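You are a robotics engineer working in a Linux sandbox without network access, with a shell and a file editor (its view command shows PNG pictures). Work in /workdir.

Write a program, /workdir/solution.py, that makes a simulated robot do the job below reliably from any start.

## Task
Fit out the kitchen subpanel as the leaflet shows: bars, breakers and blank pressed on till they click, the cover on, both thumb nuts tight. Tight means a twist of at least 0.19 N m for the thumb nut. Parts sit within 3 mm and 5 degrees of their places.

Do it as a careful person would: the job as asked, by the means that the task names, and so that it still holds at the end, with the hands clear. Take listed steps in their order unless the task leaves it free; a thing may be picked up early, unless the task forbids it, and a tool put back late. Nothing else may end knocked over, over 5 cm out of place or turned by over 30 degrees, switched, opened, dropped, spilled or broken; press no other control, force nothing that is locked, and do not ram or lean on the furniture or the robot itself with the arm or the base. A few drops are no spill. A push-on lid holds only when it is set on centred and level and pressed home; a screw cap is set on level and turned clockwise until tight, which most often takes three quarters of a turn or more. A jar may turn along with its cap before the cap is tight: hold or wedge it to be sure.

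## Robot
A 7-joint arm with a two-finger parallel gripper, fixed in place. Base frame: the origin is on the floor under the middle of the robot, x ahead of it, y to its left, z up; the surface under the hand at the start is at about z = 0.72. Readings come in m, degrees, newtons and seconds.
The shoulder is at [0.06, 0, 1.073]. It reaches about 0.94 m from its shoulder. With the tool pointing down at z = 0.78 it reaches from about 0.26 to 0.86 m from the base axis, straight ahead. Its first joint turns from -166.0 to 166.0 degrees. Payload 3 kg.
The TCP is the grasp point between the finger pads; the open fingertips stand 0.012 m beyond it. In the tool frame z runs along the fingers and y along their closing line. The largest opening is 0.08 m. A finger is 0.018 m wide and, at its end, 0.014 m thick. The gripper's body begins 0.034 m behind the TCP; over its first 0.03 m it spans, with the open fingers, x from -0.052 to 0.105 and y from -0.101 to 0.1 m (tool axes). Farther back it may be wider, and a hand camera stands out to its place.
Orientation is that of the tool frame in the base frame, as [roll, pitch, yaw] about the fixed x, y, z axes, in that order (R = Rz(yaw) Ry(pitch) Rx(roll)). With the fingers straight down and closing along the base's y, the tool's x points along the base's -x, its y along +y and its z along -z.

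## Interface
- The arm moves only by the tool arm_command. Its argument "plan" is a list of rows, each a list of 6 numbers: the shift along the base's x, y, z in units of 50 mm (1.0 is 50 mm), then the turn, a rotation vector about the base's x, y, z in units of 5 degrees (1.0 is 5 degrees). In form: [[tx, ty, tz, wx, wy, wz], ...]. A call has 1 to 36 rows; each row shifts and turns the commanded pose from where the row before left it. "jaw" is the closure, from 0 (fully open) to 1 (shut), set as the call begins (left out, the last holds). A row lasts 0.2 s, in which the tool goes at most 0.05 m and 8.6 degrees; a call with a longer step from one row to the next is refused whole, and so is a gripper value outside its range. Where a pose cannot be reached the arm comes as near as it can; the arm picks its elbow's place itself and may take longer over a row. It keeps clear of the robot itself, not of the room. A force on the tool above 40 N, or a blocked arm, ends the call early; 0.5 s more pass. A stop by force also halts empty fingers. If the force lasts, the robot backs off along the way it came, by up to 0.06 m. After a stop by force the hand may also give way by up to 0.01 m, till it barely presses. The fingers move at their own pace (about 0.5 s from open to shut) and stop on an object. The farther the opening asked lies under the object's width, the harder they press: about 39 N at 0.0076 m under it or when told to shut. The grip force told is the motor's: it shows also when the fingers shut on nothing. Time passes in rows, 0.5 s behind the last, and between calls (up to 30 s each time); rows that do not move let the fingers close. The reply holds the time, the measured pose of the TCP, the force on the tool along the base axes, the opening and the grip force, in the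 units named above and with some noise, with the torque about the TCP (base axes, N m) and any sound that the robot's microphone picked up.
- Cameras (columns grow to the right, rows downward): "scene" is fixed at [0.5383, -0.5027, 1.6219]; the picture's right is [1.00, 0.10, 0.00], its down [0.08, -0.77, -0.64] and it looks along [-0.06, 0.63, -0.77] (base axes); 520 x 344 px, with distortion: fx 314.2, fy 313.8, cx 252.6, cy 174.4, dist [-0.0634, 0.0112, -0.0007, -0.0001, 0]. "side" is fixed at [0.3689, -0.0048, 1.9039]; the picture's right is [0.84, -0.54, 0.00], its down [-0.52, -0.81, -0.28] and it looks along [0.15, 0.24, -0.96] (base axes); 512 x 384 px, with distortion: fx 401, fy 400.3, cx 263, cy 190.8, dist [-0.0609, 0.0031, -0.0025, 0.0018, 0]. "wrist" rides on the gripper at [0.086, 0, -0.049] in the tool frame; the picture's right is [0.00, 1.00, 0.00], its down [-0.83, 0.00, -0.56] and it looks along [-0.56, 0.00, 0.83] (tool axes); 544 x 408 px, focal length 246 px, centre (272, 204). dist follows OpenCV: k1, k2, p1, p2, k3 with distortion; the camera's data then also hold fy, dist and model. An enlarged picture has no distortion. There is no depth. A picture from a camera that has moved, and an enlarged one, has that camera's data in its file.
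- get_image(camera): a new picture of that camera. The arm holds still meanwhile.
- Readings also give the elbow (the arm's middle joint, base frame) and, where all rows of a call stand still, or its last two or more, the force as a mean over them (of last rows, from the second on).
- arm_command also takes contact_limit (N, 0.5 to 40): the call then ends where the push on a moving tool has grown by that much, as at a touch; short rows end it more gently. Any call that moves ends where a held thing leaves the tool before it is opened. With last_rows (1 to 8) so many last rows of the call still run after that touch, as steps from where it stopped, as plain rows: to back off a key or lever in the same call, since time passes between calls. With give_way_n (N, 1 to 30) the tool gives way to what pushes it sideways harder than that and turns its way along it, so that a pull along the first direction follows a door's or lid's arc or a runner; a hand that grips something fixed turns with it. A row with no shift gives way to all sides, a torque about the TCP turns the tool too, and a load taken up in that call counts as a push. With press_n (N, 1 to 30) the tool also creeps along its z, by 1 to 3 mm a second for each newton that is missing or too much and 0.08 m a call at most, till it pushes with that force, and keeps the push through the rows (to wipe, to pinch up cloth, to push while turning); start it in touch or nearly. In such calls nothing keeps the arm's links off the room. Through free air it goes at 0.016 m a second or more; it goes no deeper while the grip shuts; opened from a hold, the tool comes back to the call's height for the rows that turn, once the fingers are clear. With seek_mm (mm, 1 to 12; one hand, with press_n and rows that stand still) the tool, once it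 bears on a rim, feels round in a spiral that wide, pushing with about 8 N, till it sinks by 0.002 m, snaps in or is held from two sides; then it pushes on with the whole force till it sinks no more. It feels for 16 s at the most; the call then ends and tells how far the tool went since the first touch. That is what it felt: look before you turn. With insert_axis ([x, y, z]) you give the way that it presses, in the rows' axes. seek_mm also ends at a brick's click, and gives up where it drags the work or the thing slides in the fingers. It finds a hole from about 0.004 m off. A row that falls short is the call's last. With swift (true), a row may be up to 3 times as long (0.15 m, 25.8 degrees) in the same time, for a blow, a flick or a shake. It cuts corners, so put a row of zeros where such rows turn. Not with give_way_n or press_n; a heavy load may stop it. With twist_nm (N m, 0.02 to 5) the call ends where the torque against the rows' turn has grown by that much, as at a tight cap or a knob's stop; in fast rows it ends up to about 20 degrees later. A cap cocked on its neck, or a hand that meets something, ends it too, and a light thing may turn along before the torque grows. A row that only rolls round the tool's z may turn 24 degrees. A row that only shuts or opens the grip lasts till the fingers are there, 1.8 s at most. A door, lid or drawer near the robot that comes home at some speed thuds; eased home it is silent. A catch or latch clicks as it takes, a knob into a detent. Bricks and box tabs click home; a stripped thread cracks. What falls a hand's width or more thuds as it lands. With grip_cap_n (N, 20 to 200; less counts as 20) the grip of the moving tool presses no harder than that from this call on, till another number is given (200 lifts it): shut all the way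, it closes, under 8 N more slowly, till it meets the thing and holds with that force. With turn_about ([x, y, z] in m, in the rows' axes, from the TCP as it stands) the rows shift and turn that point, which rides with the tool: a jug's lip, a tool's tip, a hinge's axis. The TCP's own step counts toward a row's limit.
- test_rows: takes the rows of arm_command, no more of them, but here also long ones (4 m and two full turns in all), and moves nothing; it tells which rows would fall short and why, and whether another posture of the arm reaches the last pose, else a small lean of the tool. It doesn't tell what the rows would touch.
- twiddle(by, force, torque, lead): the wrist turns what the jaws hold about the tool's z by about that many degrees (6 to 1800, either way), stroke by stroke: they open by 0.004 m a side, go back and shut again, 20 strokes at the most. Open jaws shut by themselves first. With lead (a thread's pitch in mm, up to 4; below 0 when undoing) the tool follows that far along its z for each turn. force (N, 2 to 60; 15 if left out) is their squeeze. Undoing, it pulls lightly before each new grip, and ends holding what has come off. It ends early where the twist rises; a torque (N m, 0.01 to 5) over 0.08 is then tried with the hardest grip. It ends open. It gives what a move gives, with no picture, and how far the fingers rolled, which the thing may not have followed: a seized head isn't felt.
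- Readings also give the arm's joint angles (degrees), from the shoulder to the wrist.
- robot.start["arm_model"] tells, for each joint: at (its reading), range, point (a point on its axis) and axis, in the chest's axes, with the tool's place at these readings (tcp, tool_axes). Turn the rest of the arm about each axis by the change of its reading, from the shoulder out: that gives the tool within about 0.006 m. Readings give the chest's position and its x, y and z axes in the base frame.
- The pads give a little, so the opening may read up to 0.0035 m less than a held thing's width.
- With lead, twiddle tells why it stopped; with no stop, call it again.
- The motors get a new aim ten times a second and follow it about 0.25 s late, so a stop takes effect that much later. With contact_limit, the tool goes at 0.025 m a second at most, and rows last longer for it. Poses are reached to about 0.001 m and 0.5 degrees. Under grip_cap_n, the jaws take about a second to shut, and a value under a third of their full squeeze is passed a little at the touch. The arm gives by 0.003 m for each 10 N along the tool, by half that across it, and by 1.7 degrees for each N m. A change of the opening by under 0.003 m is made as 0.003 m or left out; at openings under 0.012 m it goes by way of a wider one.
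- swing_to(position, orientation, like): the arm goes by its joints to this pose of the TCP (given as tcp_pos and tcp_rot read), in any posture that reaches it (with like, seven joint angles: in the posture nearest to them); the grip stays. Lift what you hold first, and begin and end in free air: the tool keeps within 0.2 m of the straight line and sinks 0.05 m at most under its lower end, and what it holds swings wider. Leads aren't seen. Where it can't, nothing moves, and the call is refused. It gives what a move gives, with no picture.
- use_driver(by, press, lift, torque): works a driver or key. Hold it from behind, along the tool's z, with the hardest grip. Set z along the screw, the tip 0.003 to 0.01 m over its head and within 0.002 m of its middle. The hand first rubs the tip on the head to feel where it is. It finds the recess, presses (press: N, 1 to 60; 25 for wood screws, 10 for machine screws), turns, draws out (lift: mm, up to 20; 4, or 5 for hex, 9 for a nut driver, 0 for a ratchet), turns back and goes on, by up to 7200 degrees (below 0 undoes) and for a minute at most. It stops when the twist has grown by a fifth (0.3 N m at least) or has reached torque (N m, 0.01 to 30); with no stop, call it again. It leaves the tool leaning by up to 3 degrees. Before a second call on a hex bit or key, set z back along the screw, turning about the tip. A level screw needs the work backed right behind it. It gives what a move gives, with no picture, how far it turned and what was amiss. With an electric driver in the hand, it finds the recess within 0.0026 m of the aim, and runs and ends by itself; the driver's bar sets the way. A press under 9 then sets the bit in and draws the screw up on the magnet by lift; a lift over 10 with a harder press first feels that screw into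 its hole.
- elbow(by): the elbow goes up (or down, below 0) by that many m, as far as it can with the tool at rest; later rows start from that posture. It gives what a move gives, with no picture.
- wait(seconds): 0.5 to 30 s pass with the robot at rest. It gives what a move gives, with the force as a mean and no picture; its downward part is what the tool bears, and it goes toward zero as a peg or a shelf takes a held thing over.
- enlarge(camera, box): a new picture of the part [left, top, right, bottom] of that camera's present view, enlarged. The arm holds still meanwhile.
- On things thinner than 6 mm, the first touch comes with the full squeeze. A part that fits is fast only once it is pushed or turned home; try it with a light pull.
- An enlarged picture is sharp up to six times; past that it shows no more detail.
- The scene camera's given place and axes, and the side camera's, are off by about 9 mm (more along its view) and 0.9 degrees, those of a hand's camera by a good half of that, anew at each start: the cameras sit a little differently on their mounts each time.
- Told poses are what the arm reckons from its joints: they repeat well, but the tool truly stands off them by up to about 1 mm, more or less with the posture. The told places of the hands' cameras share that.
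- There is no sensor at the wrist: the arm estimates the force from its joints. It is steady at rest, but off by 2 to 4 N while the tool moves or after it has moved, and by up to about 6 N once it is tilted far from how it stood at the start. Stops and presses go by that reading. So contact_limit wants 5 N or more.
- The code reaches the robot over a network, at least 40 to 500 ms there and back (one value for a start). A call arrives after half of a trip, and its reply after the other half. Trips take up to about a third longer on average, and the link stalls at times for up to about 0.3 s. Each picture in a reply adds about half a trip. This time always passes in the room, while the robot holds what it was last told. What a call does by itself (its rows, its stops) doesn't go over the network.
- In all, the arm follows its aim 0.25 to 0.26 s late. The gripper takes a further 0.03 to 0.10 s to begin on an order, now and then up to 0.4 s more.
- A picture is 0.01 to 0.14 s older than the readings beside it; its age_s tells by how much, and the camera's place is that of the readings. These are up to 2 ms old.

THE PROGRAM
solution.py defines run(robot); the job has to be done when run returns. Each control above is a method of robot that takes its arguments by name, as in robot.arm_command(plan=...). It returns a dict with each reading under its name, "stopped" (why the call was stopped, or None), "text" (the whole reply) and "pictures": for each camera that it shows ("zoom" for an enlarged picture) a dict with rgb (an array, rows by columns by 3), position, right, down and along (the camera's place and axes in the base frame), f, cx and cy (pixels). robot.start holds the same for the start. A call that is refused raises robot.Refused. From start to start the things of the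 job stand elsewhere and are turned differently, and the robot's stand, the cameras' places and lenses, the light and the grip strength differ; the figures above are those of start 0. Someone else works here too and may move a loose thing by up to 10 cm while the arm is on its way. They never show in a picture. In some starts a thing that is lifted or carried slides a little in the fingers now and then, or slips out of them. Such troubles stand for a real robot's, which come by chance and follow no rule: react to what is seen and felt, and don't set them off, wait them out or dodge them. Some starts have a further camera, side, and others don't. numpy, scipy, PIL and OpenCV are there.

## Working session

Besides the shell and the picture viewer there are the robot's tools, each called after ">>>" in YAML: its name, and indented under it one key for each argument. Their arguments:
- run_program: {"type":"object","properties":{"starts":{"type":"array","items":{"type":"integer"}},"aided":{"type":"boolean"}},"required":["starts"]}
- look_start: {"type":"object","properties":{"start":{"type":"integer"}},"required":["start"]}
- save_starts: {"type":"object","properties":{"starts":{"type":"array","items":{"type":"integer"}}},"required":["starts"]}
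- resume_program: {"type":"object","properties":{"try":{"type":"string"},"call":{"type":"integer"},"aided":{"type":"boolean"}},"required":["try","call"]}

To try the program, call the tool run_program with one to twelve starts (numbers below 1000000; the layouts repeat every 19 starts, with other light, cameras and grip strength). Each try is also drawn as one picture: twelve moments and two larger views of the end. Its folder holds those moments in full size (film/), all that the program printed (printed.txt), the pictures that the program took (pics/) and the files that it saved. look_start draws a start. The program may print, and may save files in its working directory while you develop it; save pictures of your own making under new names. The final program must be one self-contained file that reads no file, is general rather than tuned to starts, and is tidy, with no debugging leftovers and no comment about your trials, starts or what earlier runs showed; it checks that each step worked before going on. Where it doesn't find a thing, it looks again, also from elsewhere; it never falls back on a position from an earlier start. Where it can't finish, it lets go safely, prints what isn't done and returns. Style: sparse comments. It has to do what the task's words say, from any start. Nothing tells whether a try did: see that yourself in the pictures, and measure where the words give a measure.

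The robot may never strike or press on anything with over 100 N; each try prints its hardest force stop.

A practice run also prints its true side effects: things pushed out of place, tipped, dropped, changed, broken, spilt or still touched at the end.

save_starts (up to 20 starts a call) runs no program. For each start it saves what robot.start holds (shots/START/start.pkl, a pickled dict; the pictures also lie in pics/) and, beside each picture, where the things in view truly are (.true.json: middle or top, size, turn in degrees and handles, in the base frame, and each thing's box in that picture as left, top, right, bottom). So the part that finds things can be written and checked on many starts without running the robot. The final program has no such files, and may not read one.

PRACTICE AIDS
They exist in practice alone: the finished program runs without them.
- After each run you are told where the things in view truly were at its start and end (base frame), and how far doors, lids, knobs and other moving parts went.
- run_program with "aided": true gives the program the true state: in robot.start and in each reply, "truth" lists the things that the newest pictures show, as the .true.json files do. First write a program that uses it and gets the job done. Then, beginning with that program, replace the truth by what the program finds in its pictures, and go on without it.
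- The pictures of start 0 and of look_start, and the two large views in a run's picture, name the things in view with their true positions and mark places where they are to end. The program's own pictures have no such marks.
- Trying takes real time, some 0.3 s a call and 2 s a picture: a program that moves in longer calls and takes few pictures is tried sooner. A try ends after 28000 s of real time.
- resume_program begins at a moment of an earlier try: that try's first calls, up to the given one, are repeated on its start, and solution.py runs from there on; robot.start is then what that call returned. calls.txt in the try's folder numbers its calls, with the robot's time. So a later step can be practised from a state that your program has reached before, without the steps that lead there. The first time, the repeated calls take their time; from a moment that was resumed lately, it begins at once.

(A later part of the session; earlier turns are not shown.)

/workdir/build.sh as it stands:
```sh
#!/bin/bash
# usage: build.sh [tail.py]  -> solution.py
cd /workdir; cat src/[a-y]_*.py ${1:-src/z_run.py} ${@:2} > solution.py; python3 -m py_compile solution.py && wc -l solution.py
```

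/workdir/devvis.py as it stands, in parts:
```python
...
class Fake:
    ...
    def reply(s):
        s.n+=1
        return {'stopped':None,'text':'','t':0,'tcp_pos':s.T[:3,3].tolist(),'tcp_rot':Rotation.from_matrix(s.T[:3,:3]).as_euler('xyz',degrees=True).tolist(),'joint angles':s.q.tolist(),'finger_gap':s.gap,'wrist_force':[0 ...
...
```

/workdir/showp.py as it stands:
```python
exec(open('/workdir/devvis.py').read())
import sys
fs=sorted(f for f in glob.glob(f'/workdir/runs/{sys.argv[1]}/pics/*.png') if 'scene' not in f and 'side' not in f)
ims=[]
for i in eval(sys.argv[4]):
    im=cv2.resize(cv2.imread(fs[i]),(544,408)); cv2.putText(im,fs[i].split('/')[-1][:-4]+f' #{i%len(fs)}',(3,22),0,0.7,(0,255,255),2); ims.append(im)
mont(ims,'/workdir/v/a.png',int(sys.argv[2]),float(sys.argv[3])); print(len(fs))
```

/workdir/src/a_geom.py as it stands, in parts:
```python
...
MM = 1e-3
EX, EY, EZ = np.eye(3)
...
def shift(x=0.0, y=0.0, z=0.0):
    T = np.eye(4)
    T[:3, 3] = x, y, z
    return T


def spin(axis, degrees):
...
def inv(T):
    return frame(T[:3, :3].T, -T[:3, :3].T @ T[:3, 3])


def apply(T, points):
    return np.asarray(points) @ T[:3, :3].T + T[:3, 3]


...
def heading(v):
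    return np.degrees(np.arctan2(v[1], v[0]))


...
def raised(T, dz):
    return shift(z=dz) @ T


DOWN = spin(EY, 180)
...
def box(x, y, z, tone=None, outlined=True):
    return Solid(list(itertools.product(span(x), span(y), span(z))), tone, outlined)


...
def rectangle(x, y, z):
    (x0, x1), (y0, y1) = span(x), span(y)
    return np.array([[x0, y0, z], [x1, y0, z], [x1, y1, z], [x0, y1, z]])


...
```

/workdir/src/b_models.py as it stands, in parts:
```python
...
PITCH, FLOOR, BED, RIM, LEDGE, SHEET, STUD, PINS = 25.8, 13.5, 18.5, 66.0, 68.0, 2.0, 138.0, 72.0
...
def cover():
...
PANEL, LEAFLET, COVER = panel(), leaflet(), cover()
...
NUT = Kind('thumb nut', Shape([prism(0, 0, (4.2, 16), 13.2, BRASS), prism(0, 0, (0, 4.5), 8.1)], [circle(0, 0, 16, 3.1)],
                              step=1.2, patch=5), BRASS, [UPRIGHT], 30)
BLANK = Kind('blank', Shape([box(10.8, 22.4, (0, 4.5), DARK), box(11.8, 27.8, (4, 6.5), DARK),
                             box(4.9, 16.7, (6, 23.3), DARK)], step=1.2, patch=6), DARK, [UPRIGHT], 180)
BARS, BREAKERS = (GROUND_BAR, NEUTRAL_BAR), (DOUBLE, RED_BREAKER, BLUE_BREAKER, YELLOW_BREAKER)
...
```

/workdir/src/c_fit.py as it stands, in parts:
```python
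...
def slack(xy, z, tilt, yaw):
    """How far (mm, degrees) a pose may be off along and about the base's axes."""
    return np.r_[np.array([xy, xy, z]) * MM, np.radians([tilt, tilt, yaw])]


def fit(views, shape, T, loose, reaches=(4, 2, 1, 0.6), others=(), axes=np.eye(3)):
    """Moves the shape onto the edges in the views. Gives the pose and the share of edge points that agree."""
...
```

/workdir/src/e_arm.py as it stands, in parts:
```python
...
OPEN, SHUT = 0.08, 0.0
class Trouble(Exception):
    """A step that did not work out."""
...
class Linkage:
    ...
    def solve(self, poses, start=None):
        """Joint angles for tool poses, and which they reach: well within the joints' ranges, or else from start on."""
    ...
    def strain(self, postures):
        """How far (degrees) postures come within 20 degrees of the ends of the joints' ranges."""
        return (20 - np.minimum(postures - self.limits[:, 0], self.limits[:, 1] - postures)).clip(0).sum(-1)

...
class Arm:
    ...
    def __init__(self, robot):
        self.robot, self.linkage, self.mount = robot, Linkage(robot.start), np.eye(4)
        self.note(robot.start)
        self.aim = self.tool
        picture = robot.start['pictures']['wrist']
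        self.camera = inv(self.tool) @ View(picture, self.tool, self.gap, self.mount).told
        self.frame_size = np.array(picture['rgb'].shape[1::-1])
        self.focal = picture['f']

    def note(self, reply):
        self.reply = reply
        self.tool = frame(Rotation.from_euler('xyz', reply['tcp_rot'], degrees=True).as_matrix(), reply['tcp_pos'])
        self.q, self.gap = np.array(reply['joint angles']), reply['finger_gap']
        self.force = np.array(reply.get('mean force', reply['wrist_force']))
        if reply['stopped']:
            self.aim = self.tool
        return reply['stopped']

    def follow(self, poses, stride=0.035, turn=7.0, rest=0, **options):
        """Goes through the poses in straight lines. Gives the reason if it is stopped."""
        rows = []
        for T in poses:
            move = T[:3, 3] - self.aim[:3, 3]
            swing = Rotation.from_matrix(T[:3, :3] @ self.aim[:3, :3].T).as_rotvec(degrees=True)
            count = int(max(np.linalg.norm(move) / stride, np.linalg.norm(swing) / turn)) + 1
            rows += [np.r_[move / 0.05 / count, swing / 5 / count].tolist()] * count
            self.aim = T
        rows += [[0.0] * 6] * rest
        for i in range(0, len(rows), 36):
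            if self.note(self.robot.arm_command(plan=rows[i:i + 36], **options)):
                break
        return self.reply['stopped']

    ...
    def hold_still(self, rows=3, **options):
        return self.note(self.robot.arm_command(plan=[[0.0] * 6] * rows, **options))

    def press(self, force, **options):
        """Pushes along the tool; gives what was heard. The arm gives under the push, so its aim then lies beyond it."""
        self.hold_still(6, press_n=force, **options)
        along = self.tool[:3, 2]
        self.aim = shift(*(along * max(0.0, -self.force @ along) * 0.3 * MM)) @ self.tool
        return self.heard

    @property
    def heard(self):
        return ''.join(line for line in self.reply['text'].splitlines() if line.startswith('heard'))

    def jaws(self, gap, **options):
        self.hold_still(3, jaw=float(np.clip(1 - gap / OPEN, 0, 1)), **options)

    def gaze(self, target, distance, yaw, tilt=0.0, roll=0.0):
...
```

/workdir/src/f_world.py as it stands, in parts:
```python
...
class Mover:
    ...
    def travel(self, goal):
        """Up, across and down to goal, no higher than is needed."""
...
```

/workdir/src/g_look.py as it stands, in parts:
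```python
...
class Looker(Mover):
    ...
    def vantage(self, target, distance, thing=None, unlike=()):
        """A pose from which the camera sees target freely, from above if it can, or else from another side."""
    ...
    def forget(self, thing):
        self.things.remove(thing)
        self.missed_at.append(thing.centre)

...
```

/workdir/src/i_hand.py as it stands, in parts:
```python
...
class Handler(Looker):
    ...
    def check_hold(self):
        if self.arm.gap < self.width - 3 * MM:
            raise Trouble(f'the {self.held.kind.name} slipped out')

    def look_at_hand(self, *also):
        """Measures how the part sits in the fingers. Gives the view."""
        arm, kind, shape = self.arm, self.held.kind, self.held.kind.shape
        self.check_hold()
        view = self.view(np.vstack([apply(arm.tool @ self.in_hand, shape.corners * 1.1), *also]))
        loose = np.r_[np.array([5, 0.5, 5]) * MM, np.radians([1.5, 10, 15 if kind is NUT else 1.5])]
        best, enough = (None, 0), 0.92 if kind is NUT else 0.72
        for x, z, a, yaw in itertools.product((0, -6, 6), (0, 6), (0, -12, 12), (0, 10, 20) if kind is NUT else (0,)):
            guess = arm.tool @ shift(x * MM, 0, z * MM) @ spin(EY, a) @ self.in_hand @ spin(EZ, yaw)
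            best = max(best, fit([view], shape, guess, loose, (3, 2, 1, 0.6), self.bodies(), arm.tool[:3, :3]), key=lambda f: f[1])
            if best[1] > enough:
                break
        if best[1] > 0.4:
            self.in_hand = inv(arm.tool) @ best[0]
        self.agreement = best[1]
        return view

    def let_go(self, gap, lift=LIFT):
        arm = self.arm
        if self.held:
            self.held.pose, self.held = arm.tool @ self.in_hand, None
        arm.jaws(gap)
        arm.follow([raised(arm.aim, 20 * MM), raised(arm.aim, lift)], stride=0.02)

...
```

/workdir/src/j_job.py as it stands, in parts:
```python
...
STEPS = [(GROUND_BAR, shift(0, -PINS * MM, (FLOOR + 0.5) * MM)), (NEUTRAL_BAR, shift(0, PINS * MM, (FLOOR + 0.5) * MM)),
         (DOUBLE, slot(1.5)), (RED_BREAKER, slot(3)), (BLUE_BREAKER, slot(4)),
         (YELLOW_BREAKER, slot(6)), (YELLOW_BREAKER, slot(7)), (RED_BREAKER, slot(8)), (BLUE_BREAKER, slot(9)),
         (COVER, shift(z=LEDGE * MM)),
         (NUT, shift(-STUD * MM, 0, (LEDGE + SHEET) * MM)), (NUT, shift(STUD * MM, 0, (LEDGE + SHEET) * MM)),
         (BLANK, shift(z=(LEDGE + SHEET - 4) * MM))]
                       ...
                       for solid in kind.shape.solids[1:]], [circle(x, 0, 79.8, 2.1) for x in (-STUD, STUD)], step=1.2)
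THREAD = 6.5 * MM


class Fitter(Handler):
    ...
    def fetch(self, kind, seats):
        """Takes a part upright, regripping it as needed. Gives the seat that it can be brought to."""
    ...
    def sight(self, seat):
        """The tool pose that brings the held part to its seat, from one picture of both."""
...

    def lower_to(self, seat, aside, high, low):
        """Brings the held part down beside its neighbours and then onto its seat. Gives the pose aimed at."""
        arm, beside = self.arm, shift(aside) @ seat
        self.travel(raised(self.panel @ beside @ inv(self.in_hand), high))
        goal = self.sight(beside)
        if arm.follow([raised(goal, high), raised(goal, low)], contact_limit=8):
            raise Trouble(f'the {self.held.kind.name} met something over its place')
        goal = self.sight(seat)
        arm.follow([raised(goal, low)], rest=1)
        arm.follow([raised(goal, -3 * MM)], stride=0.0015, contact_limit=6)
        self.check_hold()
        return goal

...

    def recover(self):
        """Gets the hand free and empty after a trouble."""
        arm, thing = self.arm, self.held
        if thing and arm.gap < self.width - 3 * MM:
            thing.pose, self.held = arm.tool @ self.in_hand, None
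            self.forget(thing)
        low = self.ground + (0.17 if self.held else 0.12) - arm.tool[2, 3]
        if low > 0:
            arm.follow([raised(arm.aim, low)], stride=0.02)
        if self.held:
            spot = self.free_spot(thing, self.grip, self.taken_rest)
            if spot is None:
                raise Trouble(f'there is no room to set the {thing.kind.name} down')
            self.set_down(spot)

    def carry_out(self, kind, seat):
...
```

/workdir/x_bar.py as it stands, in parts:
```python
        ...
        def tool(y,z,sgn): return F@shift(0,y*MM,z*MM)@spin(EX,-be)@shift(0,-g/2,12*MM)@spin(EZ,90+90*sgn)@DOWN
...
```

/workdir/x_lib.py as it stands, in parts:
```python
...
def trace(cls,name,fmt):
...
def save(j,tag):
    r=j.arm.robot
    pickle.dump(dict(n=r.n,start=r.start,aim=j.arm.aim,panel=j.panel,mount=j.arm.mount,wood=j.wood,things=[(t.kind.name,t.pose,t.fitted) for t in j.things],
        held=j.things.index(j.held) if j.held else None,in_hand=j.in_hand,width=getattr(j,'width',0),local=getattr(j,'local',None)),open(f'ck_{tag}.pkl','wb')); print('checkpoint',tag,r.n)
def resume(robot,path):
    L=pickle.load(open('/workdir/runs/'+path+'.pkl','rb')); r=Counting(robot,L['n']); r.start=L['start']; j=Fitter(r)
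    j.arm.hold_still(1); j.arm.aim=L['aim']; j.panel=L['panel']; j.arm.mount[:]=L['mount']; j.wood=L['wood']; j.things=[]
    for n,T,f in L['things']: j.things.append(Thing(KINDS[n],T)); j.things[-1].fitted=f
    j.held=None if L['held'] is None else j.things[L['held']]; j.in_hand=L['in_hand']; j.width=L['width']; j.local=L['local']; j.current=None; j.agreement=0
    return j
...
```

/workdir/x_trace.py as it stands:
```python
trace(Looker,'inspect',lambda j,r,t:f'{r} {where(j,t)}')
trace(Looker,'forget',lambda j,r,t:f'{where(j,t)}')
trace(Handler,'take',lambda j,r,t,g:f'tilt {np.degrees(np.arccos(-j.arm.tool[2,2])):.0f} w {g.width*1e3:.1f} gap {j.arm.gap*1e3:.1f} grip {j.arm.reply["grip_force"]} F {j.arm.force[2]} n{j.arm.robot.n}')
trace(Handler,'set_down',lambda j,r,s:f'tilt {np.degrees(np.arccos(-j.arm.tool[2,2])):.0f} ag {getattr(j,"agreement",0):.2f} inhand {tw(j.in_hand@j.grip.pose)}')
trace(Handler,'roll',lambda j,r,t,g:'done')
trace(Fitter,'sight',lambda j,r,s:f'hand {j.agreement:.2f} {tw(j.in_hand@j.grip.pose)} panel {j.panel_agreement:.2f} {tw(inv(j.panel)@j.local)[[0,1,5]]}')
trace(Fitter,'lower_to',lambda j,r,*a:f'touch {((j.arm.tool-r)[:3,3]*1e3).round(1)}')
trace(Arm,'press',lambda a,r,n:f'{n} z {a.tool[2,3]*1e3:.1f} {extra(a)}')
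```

View /workdir/v/a.png

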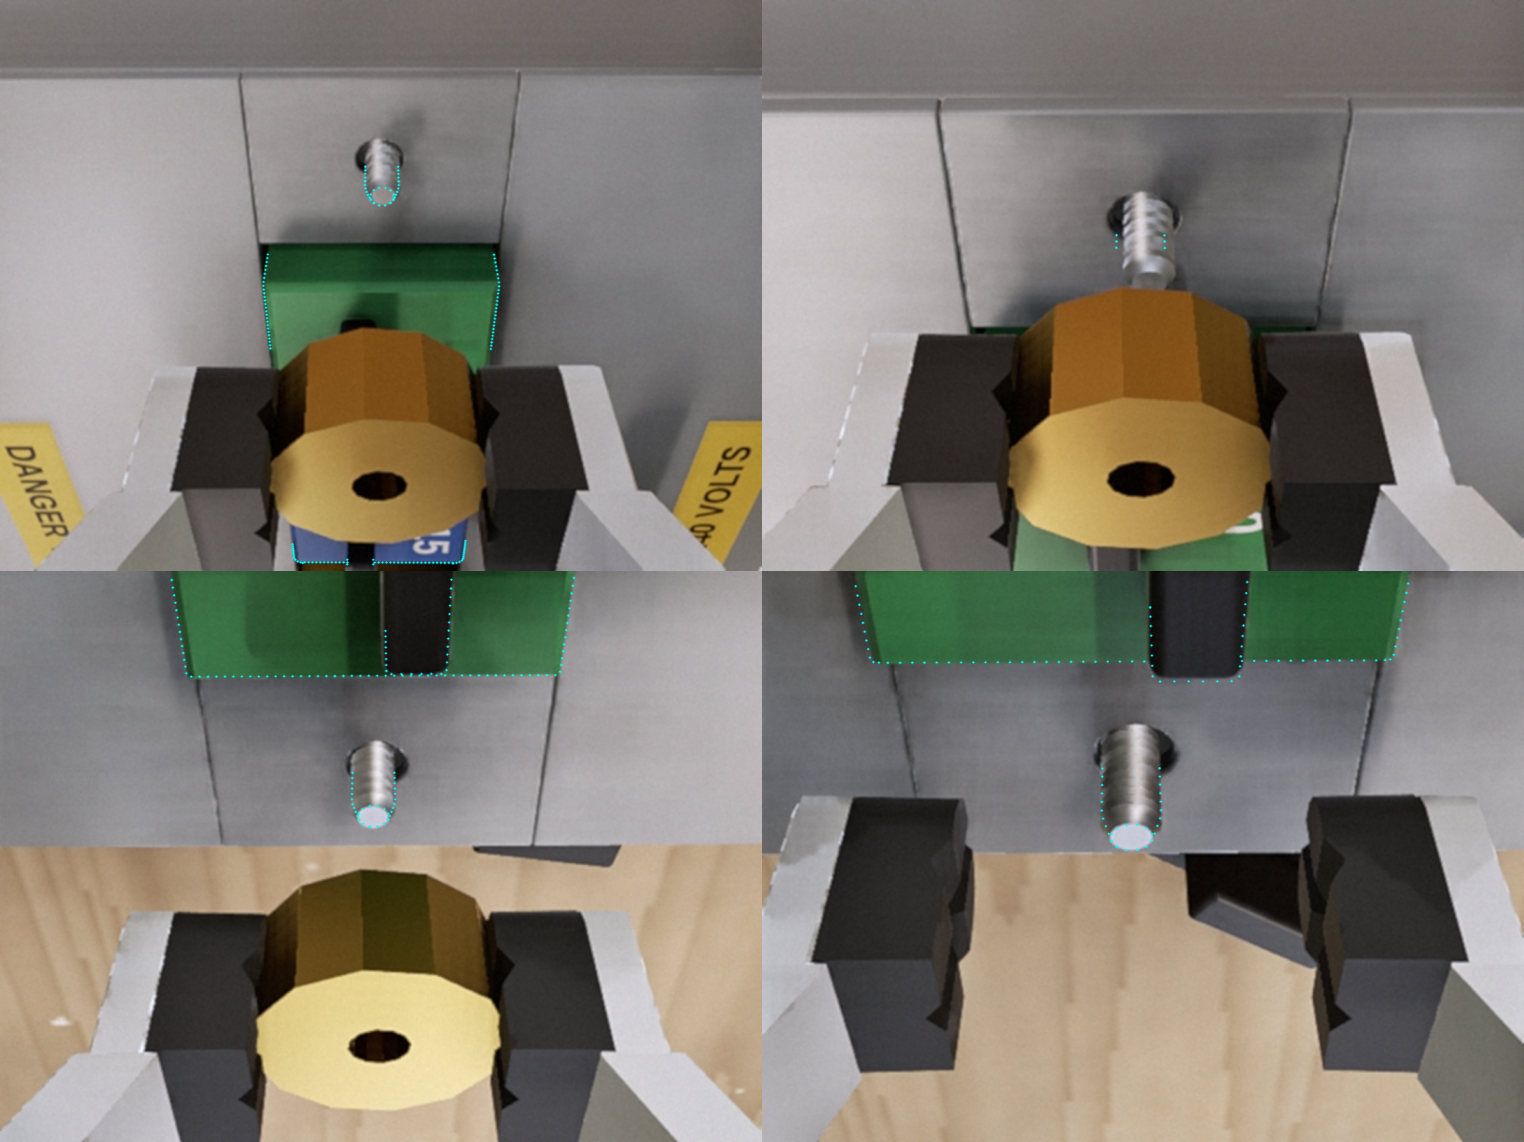

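```bash
cd /workdir; python3 showp.py 025_start0 4 0.8 "range(-9,0)"
```

```text
10
```

View /workdir/v/a.png

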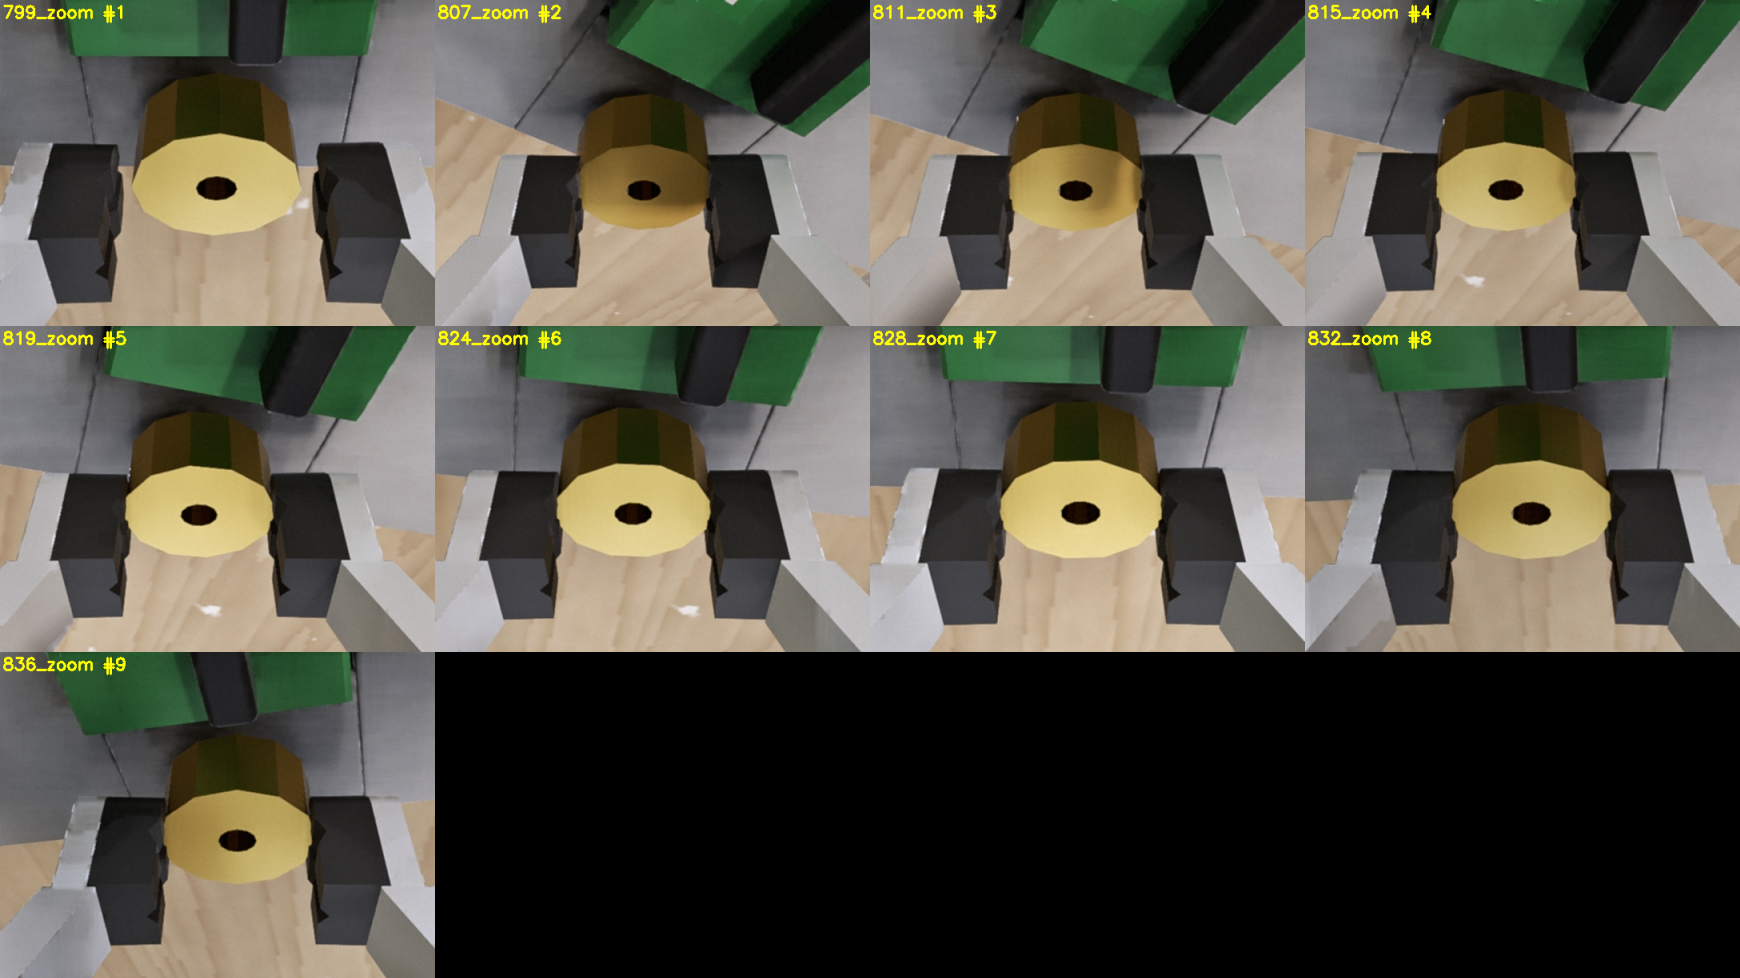

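```bash
cd /workdir; python3 - <<'E'
def sub(f,a,b):
    s=open(f).read(); assert s.count(a)==1,(f,a,s.count(a)); open(f,'w').write(s.replace(a,b))
sub('src/e_arm.py',"""        self.note(robot.start)
""","""        self.snaps = self.pops = 0
        self.note(robot.start)
""")
sub('src/e_arm.py',"""        if reply['stopped']:
            self.aim = self.tool
""","""        heard = ''.join(line for line in reply['text'].splitlines() if line.startswith('heard'))
        self.snaps, self.pops = self.snaps + heard.count('snap'), self.pops + heard.count('pop')
        if reply['stopped']:
            self.aim = self.tool
""")
sub('src/e_arm.py',"""    def follow(self, poses, stride=0.035, turn=7.0, rest=0, **options):
        \"\"\"Goes through the poses in straight lines. Gives the reason if it is stopped.\"\"\"
        rows = []
""","""    def follow(self, poses, stride=0.035, turn=7.0, rest=0, gap=None, **options):
        \"\"\"Sets the jaws to gap and goes through the poses in straight lines. Gives the reason if it is stopped.\"\"\"
        rows = []
        if gap is not None:
            rows, options['jaw'] = [[0.0] * 6] * 3, float(np.clip(1 - gap / OPEN, 0, 1))
""")
sub('src/e_arm.py',"""        \"\"\"Pushes along the tool; gives what was heard. The arm gives under the push, so its aim then lies beyond it.\"\"\"
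        self.hold_still(6, press_n=force, **options)
        along = self.tool[:3, 2]
        self.aim = shift(*(along * max(0.0, -self.force @ along) * 0.3 * MM)) @ self.tool
        return self.heard

    @property
    def heard(self):
        return ''.join(line for line in self.reply['text'].splitlines() if line.startswith('heard'))

    def jaws(self, gap, **options):
        self.hold_still(3, jaw=float(np.clip(1 - gap / OPEN, 0, 1)), **options)
""","""        \"\"\"Pushes straight down. The arm gives under the push, so its aim then lies below it.\"\"\"
        if not self.hold_still(6, press_n=force, insert_axis=[0, 0, -1], **options):
            self.aim = raised(self.tool, -max(0.0, self.force[2]) * 0.3 * MM)

    def jaws(self, gap):
        self.follow([], gap=gap)
""")
sub('src/i_hand.py',"""        if best[1] > 0.4:
            self.in_hand = inv(arm.tool) @ best[0]
""","""        if best[1] > 0.4:
            before, self.in_hand = self.in_hand, inv(arm.tool) @ best[0]
            if kind is NUT:
                self.in_hand = self.in_hand @ spin(EZ, heading(self.in_hand[1]) - heading(before[1]))
""")
s=open('src/j_job.py').read()
a=s.index("    def lower_to"); b=s.index("    def recover")
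s=s[:a]+'''    def lower_to(self, seat, high, low, aside=0.0):
        """Brings the held part down beside its neighbours and then onto its seat."""
        arm, beside = self.arm, shift(aside) @ seat
        self.travel(raised(self.panel @ beside @ inv(self.in_hand), high))
        goal = self.sight(beside)
        if arm.follow([raised(goal, high), raised(goal, low)], contact_limit=8):
            raise Trouble(f'the {self.held.kind.name} met something over its place')
        goal = self.sight(seat)
        arm.follow([raised(goal, low)], rest=1)
        arm.follow([raised(goal, -4 * MM)], stride=0.0015, contact_limit=6)
        self.check_hold()

    def height_over(self, seat):
        return (self.arm.tool @ self.in_hand)[2, 3] - (self.panel @ seat)[2, 3]

    def press_till_click(self, snaps):
        arm = self.arm
        for force in (12, 20, 28, 34):
            if arm.snaps == snaps:
                arm.press(force)
        arm.follow([arm.tool])
        return arm.snaps > snaps

    def leave(self, seat):
        thing = self.held
        self.let_go(self.grip.width + 8 * MM, 0.08)
        thing.pose, thing.fitted = self.panel @ seat, True

    def snap_in(self, seat):
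        arm, kind, snaps = self.arm, self.held.kind, self.arm.snaps
        self.lower_to(seat, *((0.04, 0.017) if kind is BLANK else (0.078, 0.013)), 2.5 * MM * (kind in BREAKERS))
        if arm.snaps == snaps and self.height_over(seat) > 4 * MM:
            arm.press(12, seek_mm=4)
        if not self.press_till_click(snaps):
            raise Trouble(f'the {kind.name} did not click')
        self.leave(seat)

    def lay_on(self, seat):
        """Lowers the cover over the breakers and the studs."""
        for feel in (False, True, True):
            self.lower_to(seat, 0.05, 0.022)
            if feel and self.height_over(seat) > 2.5 * MM:
                self.arm.press(10, seek_mm=4)
            self.look_at_hand()
            corners = apply(inv(self.panel @ seat) @ self.arm.tool @ self.in_hand, rectangle(STUD * MM, 0.05, 0))
            if corners[:, 2].max() < 4.5 * MM:
                return self.leave(seat)
            self.arm.follow([raised(self.arm.tool, 0.003), raised(self.arm.tool, 0.035)], stride=0.008)
        raise Trouble('the cover does not go on')

    def over_stud(self, seat):
        """The tool's pose at the foot of a stud, with the fingers beside the breakers and room to turn."""
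        hands = [self.panel @ shift(*seat[:3, 3]) @ spin(EZ, yaw) @ DOWN for yaw in (0, 180)]
        postures, reached = self.linkage.solve([raised(T, 0.03) @ spin(EZ, a) for T in hands for a in (-45, 45)])
        costs = self.linkage.strain(postures) + 100 * ~reached + abs(postures[:, 6] - self.linkage.easy[6].mean()) / 10
        return hands[costs.reshape(2, 2).sum(1).argmin()]

    def screw_on(self, seat):
        """Sets the nut on the tip of its stud, starts it by hand and runs it down."""
        arm, thing, hand = self.arm, self.held, self.over_stud(seat)
        yaw = heading((inv(self.panel) @ hand)[:3, 1]) + 15 - heading(self.in_hand[1])
        start = shift(*seat[:3, 3] + THREAD * EZ) @ spin(EZ, yaw)
        self.lower_to(start, 0.035, 0.02)
        if self.height_over(start) > 1.7 * MM:
            arm.press(8, seek_mm=4)
            arm.follow([arm.tool])
        self.look_at_hand()
        if self.height_over(start) > 1.7 * MM:
            raise Trouble('the nut does not find its stud')
        arm.follow([raised(arm.aim, -1.5 * MM) @ spin(EZ, 30)])
        hand = self.local @ inv(self.panel) @ hand
        self.held, thing.pose, thing.fitted = None, self.panel @ seat, True
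        try:
            self.run_down(hand)
            self.tighten(hand)
        except Trouble:
            self.forget(thing)
            raise
        finally:
            arm.follow([raised(hand, 0.03), raised(hand, 0.09)], gap=NUT_GAP, stride=0.02)

    def nut_height(self, hand):
        """How far the nut on this stud still stands over the cover."""
        arm, foot = self.arm, hand @ DOWN
        arm.follow([raised(hand, HIGH_GRIP)], gap=NUT_GAP, turn=20)
        view = self.view(apply(foot, box(22, 22, (-4, 26)).corners))
        T, agreement = max((fit([view], NUT.shape, foot @ shift(z=z * MM) @ spin(EZ, yaw), slack(1, 5, 0.3, 10), (3, 2, 1, 0.6))
                            for z in (0, 3, 6) for yaw in (0, 10, 20)), key=lambda f: f[1])
        if agreement < 0.6:
            raise Trouble('the nut is not on its stud')
        return T[2, 3] - foot[2, 3]

    def run_down(self, hand):
        """Spins the nut down with the fingertips above the breakers."""
        arm, high = self.arm, raised(hand, HIGH_GRIP)
        for _ in range(9):
            height = self.nut_height(hand)
            for _ in range(int(np.clip(4 * height / MM + 3, 3, 8))):
                arm.follow([high @ spin(EZ, -45)], gap=NUT_GAP, turn=20)
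                stopped = arm.follow([high @ spin(EZ, 45)], gap=SHUT, turn=12, twist_nm=0.25)
                if stopped or arm.gap < 0.02:
                    break
            if stopped and self.nut_height(hand) < 1.2 * MM:
                return
        raise Trouble('the nut does not run down')

    def tighten(self, hand):
        """Short strokes with a deep grip, until the wrist feels that the nut is tight."""
        arm, low = self.arm, raised(hand, LOW_GRIP)
        for _ in range(10):
            arm.follow([low @ spin(EZ, -20)], gap=NUT_GAP, stride=0.005)
            free = self.felt_twist(4)
            arm.jaws(SHUT)
            for yaw in np.arange(-18, 21, 2):
                arm.follow([low @ spin(EZ, yaw)], rest=1)
                if arm.reply['wrist_torque'][2] - free > TIGHT and self.felt_twist(3) - free > TIGHT:
                    return
        raise Trouble('the nut does not get tight')

    def felt_twist(self, count):
        twists = []
        for _ in range(count):
            self.arm.hold_still(1)
            twists.append(self.arm.reply['wrist_torque'][2])
        return np.mean(twists)

    def install(self, kind, seat):
        seat = self.fetch(kind, self.ways_in(kind, seat))
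        {COVER: self.lay_on, NUT: self.screw_on}.get(kind, self.snap_in)(seat)

    def ways_in(self, kind, seat):
        return [self.panel @ seat @ spin(EZ, yaw) for yaw in range(0, 360, 180 if kind in BARS else max(kind.period, 90))]

'''+s[b:]
s=s.replace("THREAD = 6.5 * MM\n","THREAD, HIGH_GRIP, LOW_GRIP, NUT_GAP = 6.3 * MM, 24.7 * MM, 17.5 * MM, 32 * MM\nTIGHT = 0.3\n")
open('src/j_job.py','w').write(s)
E
python3 - <<'E'
s=open('/workdir/x_trace.py').read()
s=s[:s.index("trace(Fitter,'lower_to'")]+'''trace(Fitter,'lower_to',lambda j,r,seat,*a:f'touch {j.height_over(seat)*1e3:.1f}')
trace(Arm,'press',lambda a,r,n:f'{n} z {a.tool[2,3]*1e3:.1f} F {a.force[2]} snaps {a.snaps} pops {a.pops}')
trace(Fitter,'nut_height',lambda j,r,h:f'{r*1e3:.1f}')
trace(Fitter,'felt_twist',lambda j,r,n:f'{r:.2f} gap {j.arm.gap}')
'''
open('/workdir/x_trace.py','w').write(s)
E
cat > x_end.py <<'E'
def run(robot):
    j=resume(robot,'019_start0/ck_9')
    for i,(kind,seat) in list(enumerate(STEPS))[9:]:
        print(kind.name); j.carry_out(kind,seat); save(j,str(i+1))
    j.travel(j.vantage(apply(j.panel,[0,0,.07]),.25)); j.view()
E
./build.sh x_lib.py x_trace.py x_end.py
```

```text
1765 solution.py
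```

>>> resume_program:
  try: "019_start0"
  call: 544

```text
start 0: the program ran to its end; ended at 1495 s after 381 calls; force stops 0; side effects: none; picture: runs/026_start0/film.png
truly, at the start (base frame, m): subpanel cover middle [0.798, 0.002, 0.737], turned -57.0 degrees; neutral bar middle [0.277, 0.646, 0.728], turned -178.0 degrees; ground bar middle [0.174, 0.471, 0.728], turned -140.0 degrees; double breaker middle [0.545, 0.647, 0.745], turned -55.0 degrees; red breaker middle [0.62, 0.386, 0.754], turned 37.0 degrees; blue breaker middle [0.455, 0.519, 0.732], turned 157.0 degrees; yellow breaker middle [0.375, 0.183, 0.732], turned -106.0 degrees; yellow breaker middle [0.573, 0.489, 0.732], turned 165.0 degrees; red breaker middle [0.133, 0.593, 0.732], turned 142.0 degrees; blue breaker middle [0.256, 0.349, 0.732], turned -147.0 degrees; thumb nut middle [0.188, 0.385, 0.728], turned 110.0 degrees; thumb nut middle [0.53, 0.075, 0.728], turned -146.0 degrees; filler blank middle [0.368, 0.381, 0.732], turned 126.0 degrees
truly, at the end (base frame, m): subpanel cover middle [0.544, 0.261, 0.805], turned 135.0 degrees; neutral bar middle [0.595, 0.312, 0.746], turned 135.0 degrees; double breaker middle [0.481, 0.325, 0.776], turned -45.0 degrees; red breaker middle [0.508, 0.298, 0.776], turned -45.0 degrees; blue breaker middle [0.526, 0.28, 0.776], turned -45.0 degrees; yellow breaker middle [0.563, 0.243, 0.776], turned -45.0 degrees; yellow breaker middle [0.581, 0.225, 0.776], turned -45.0 degrees; red breaker middle [0.599, 0.207, 0.776], turned -45.0 degrees; blue breaker middle [0.617, 0.189, 0.776], turned -45.0 degrees; thumb nut middle [0.447, 0.359, 0.799], turned -153.0 degrees; thumb nut middle [0.642, 0.164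, 0.799], turned 85.0 degrees; filler blank middle [0.544, 0.261, 0.799], turned 135.0 degrees; subpanel leaflet middle [0.825, 0.511, 0.853], turned -53.0 degrees
cover
  inspect True cov [363.  -6.] rest0
  take tilt 15 w 10.0 gap 9.9 grip 38.7 F -5.8 n555
  sight hand 0.87 [-0.7  0.1  0.2  0.8  0.1  0. ] panel 0.58 [0. 0. 0.]
  sight hand 0.83 [-0.8 -0.1  0.4  0.7  0.1  0. ] panel 0.70 [ 0.4 -0.   0. ]
  lower_to touch -1.3
checkpoint 10 567
thumb nut
  inspect True thu [-340. -164.] rest0
  take tilt 0 w 26.0 gap 24.3 grip 38.9 F 0.0 n577
  sight hand 1.00 [ 0.2  0.2  0.7  0.1 -0.8  0. ] panel 0.94 [ 0.8  1.  -0. ]
  sight hand 1.00 [ 0.1  0.2  0.7  0.  -0.8  0. ] panel 0.96 [0.7 1.1 0. ]
  lower_to touch 0.0
  nut_height 5.7
  nut_height 3.6
  nut_height 1.7
  nut_height 0.1
  felt_twist -0.05 gap 0.032
  felt_twist 0.15 gap 0.0243
  felt_twist 0.20 gap 0.0243
  felt_twist 0.15 gap 0.0243
  felt_twist 0.28 gap 0.0243
checkpoint 11 669
thumb nut
  inspect True thu [ 122. -142.] rest0
  take: TROUBLE the arm did not arrive (None)
thumb nut: the arm did not arrive (None)
  inspect True thu [ 122. -143.] rest0
  take: TROUBLE the thumb nut slipped out
thumb nut: the thumb nut slipped out
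  forget thu [ 121. -142.] rest0
  inspect True thu [ 121. -143.] rest0
  take tilt 22 w 26.0 gap 24.3 grip 39.2 F 0.3 n714
  set_down tilt 23 ag 1.00 inhand [ 2.8  0.   0.9 -0.5 -0.6 -0.2]
  inspect True thu [ 276. -129.] rest0
  take tilt 0 w 26.0 gap 25.9 grip 38.9 F -0.5 n734
  sight hand 1.00 [ 0.1  0.3  1.4  0.2 -0.9  0. ] panel 0.96 [0.6 0.1 0. ]
  sight hand 1.00 [ 0.7  0.3  1.   0.2 -0.6  0. ] panel 0.97 [ 0.6 -0.  -0. ]
  lower_to touch 0.4
  nut_height 5.7
  nut_height 3.9
  nut_height 1.6
  nut_height -0.6
  felt_twist 0.04 gap 0.032
  felt_twist 0.08 gap 0.0323
  felt_twist 0.30 gap 0.025
  felt_twist 0.24 gap 0.025
  felt_twist 0.17 gap 0.025
  felt_twist 0.23 gap 0.0253
  felt_twist 0.26 gap 0.0256
  felt_twist 0.23 gap 0.0259
  felt_twist 0.01 gap 0.032
  felt_twist 0.33 gap 0.0243
checkpoint 12 881
blank
  inspect True bla [-209.  -39.] rest0
  take tilt 20 w 33.4 gap 33.3 grip 39.0 F -1.3 n893
  set_down tilt 20 ag 0.96 inhand [-0.1 -0.   0.3 -0.   0.3  0. ]
  inspect True bla [-275.   44.] rest0
  take tilt 0 w 33.4 gap 33.3 grip 39.0 F -1.0 n910
  sight hand 0.94 [-3.   0.   2.1  0.2 -3.  -0.3] panel 0.86 [-0.1  0.2  0. ]
  sight hand 0.96 [-1.9 -0.   1.5  0.2 -3.1 -0.2] panel 0.99 [0.8 0.1 0. ]
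  lower_to touch 0.4
  press 12 z 808.4 F 10.4 snaps 0 pops 0
  press 20 z 807.3 F 18.48 snaps 1 pops 0
checkpoint 13 923
```

View /workdir/runs/026_start0/film.png

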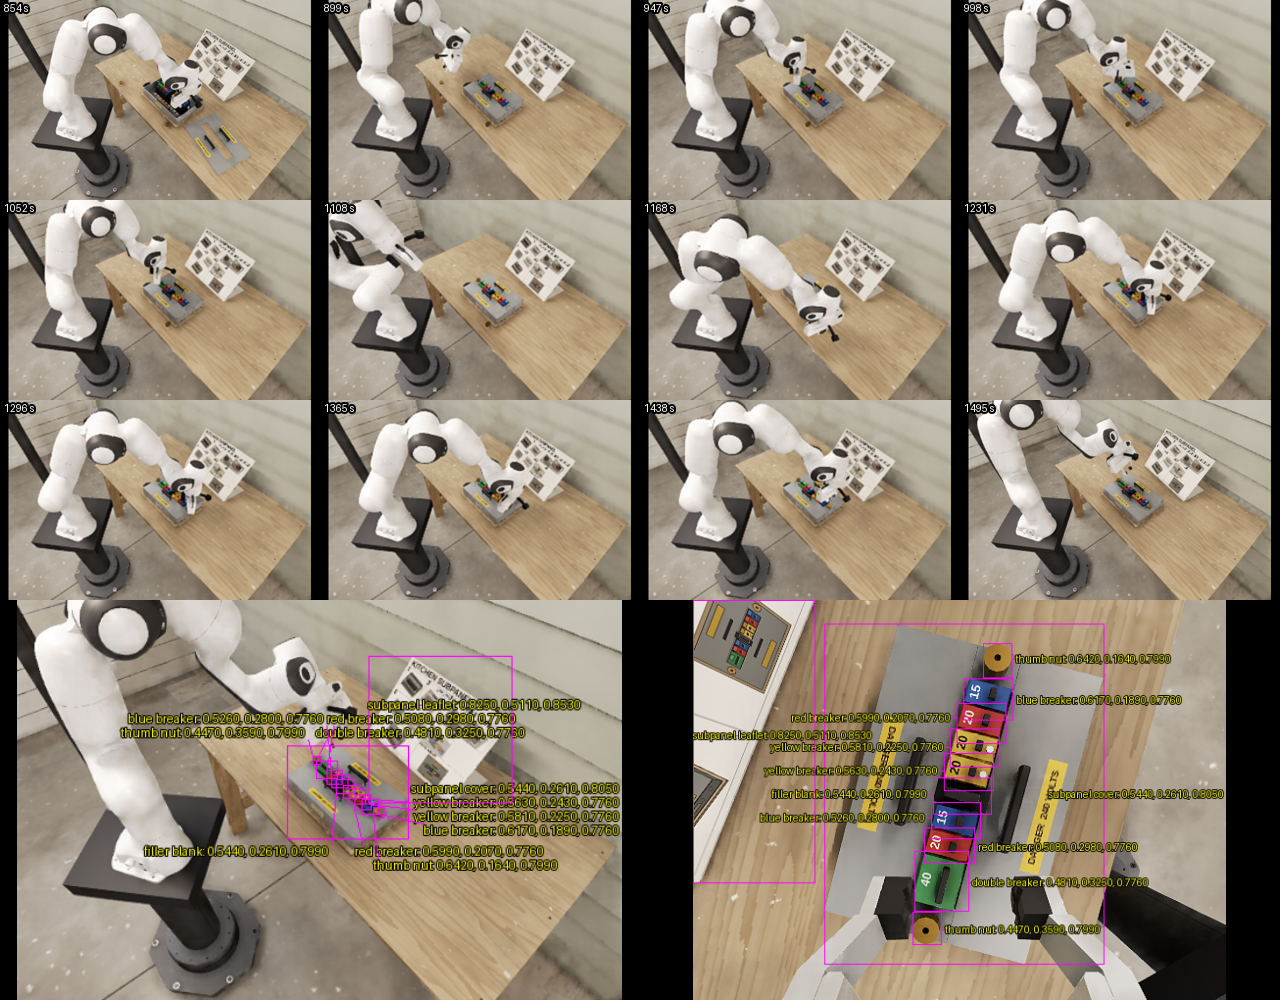

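```bash
cd /workdir; python3 - <<'E'
import ast
L=[ast.literal_eval(l) for l in open('runs/026_start0/log.txt')]
for n,k,a,r,h in L:
    if 674<=n<=692 and r['t']: print(n,k,a,r['tcp_pos'],r['tcp_rot'],r['joint angles'],r['finger_gap'],(r['stopped'] or '')[:60],h)
E
```

```text
674 arm_command {'plan': 3, 'jaw': 0.5125} [0.5082, 0.1125, 0.8398] [179.9, -34.0, -59.7] [30.4, 13.6, -9.9, 142.0, -62.2, 35.9, -44.1] 0.0394  []
675 arm_command {'plan': 10} [0.5077, 0.1123, 1.1798] [179.9, -33.9, -59.7] [31.8, -20.5, -4.4, 128.3, -37.0, 74.3, -81.5] 0.0394  []
676 swing_to {'position': [0.327, -0.018, 1.207], 'orientation': [-175.58, 4.275, 164.246], 'like': [-0.101, -55.499, 0.251, 144.548, -5.212, 88.044, 16.0]} [0.3274, -0.0184, 1.2078] [-175.8, 4.3, 164.1] [-0.7, -55.5, 0.5, 144.6, -4.8, 87.9, 15.7] 0.0394  []
678 arm_command {'plan': 22} [0.226, 0.0192, 1.1834] [176.7, -19.7, 52.6] [-11.9, -87.4, -1.2, 160.6, 15.1, 94.9, 118.7] 0.0394  ["out of reach, approached as far as the arm can: row 21 (row 21: the arm would meet the robot's body; short by 0.004 m and 5.0 degrees)"]
679 arm_command {'plan': 15} [0.3072, 0.0325, 1.0799] [176.7, -19.7, 52.8] [-8.2, -74.4, 5.7, 173.5, 21.9, 68.7, 115.9] 0.0394  ["out of reach, approached as far as the arm can: row 5 (row 5: the arm would meet the robot's body; short by 0.033 m and 0.0 degrees)"]
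680 arm_command {'plan': 2} [0.307, 0.0322, 1.1373] [176.6, -19.7, 52.7] [-7.6, -72.7, 3.3, 164.8, 18.7, 75.1, 118.8] 0.0394  []
681 swing_to {'position': [0.402, 0.033, 1.112], 'orientation': [-178.996, -18.266, 76.06], 'like': [-8.477, -41.056, 4.263, 151.172, 22.497, 69.496, 90.637]} [0.4019, 0.033, 1.1123] [-178.9, -18.3, 76.1] [-8.7, -41.0, 4.4, 151.2, 22.7, 69.6, 90.4] 0.0394  []
682 swing_to {'position': [0.498, 0.032, 1.016], 'orientation': [-176.243, -24.129, 98.2], 'like': [-9.354, -9.412, 5.225, 137.545, 26.294, 63.893, 62.474]} [0.4989, 0.032, 1.0155] [-176.0, -24.3, 98.4] [-8.7, -9.1, 4.5, 137.3, 26.1, 64.2, 62.3] 0.0394  []
683 swing_to {'position': [0.552, 0.036, 0.85], 'orientation': [-180.0, -34.0, 120.0], 'like': [-10.231, 22.232, 6.188, 123.917, 30.091, 58.289, 34.311]} [0.552, 0.0357, 0.8502] [180.0, -34.1, 120.2] [-9.3, 22.2, 5.2, 123.8, 30.4, 58.7, 33.9] 0.0394  []
684 arm_command {'plan': 1} [0.5516, 0.0356, 0.8398] [-180.0, -34.0, 120.1] [-9.2, 23.5, 5.2, 123.7, 30.7, 57.5, 33.4] 0.0394  []
687 arm_command {'plan': 3, 'jaw': 0.5125} [0.5515, 0.0355, 0.8399] [-179.9, -34.0, 120.1] [-9.2, 23.5, 5.2, 123.7, 30.6, 57.5, 33.5] 0.0394  []
688 arm_command {'plan': 10} [0.5516, 0.0358, 1.18] [-179.9, -33.8, 120.0] [-10.2, -0.8, 3.0, 104.0, 26.6, 98.0, 51.5] 0.0394  []
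689 swing_to {'position': [0.353, 0.016, 1.258], 'orientation': [-176.888, -24.226, 81.851], 'like': [-20.318, -45.439, 3.659, 132.406, 26.243, 99.67, 82.5]} [0.3534, 0.0165, 1.2577] [-176.8, -24.3, 81.7] [-20.6, -45.4, 3.8, 132.4, 26.4, 99.8, 82.5] 0.0394  []
691 arm_command {'plan': 11} [0.2233, 0.0255, 1.1799] [-179.9, -22.1, 43.1] [-70.0, -94.8, 11.7, 156.9, 38.2, 122.0, 84.6] 0.0394  []
692 arm_command {'plan': 15} [0.5286, 0.0733, 0.7926] [-179.9, -22.0, 43.3] [-88.7, -74.4, 105.5, 142.8, 115.9, 71.2, 78.7] 0.0394  []
```

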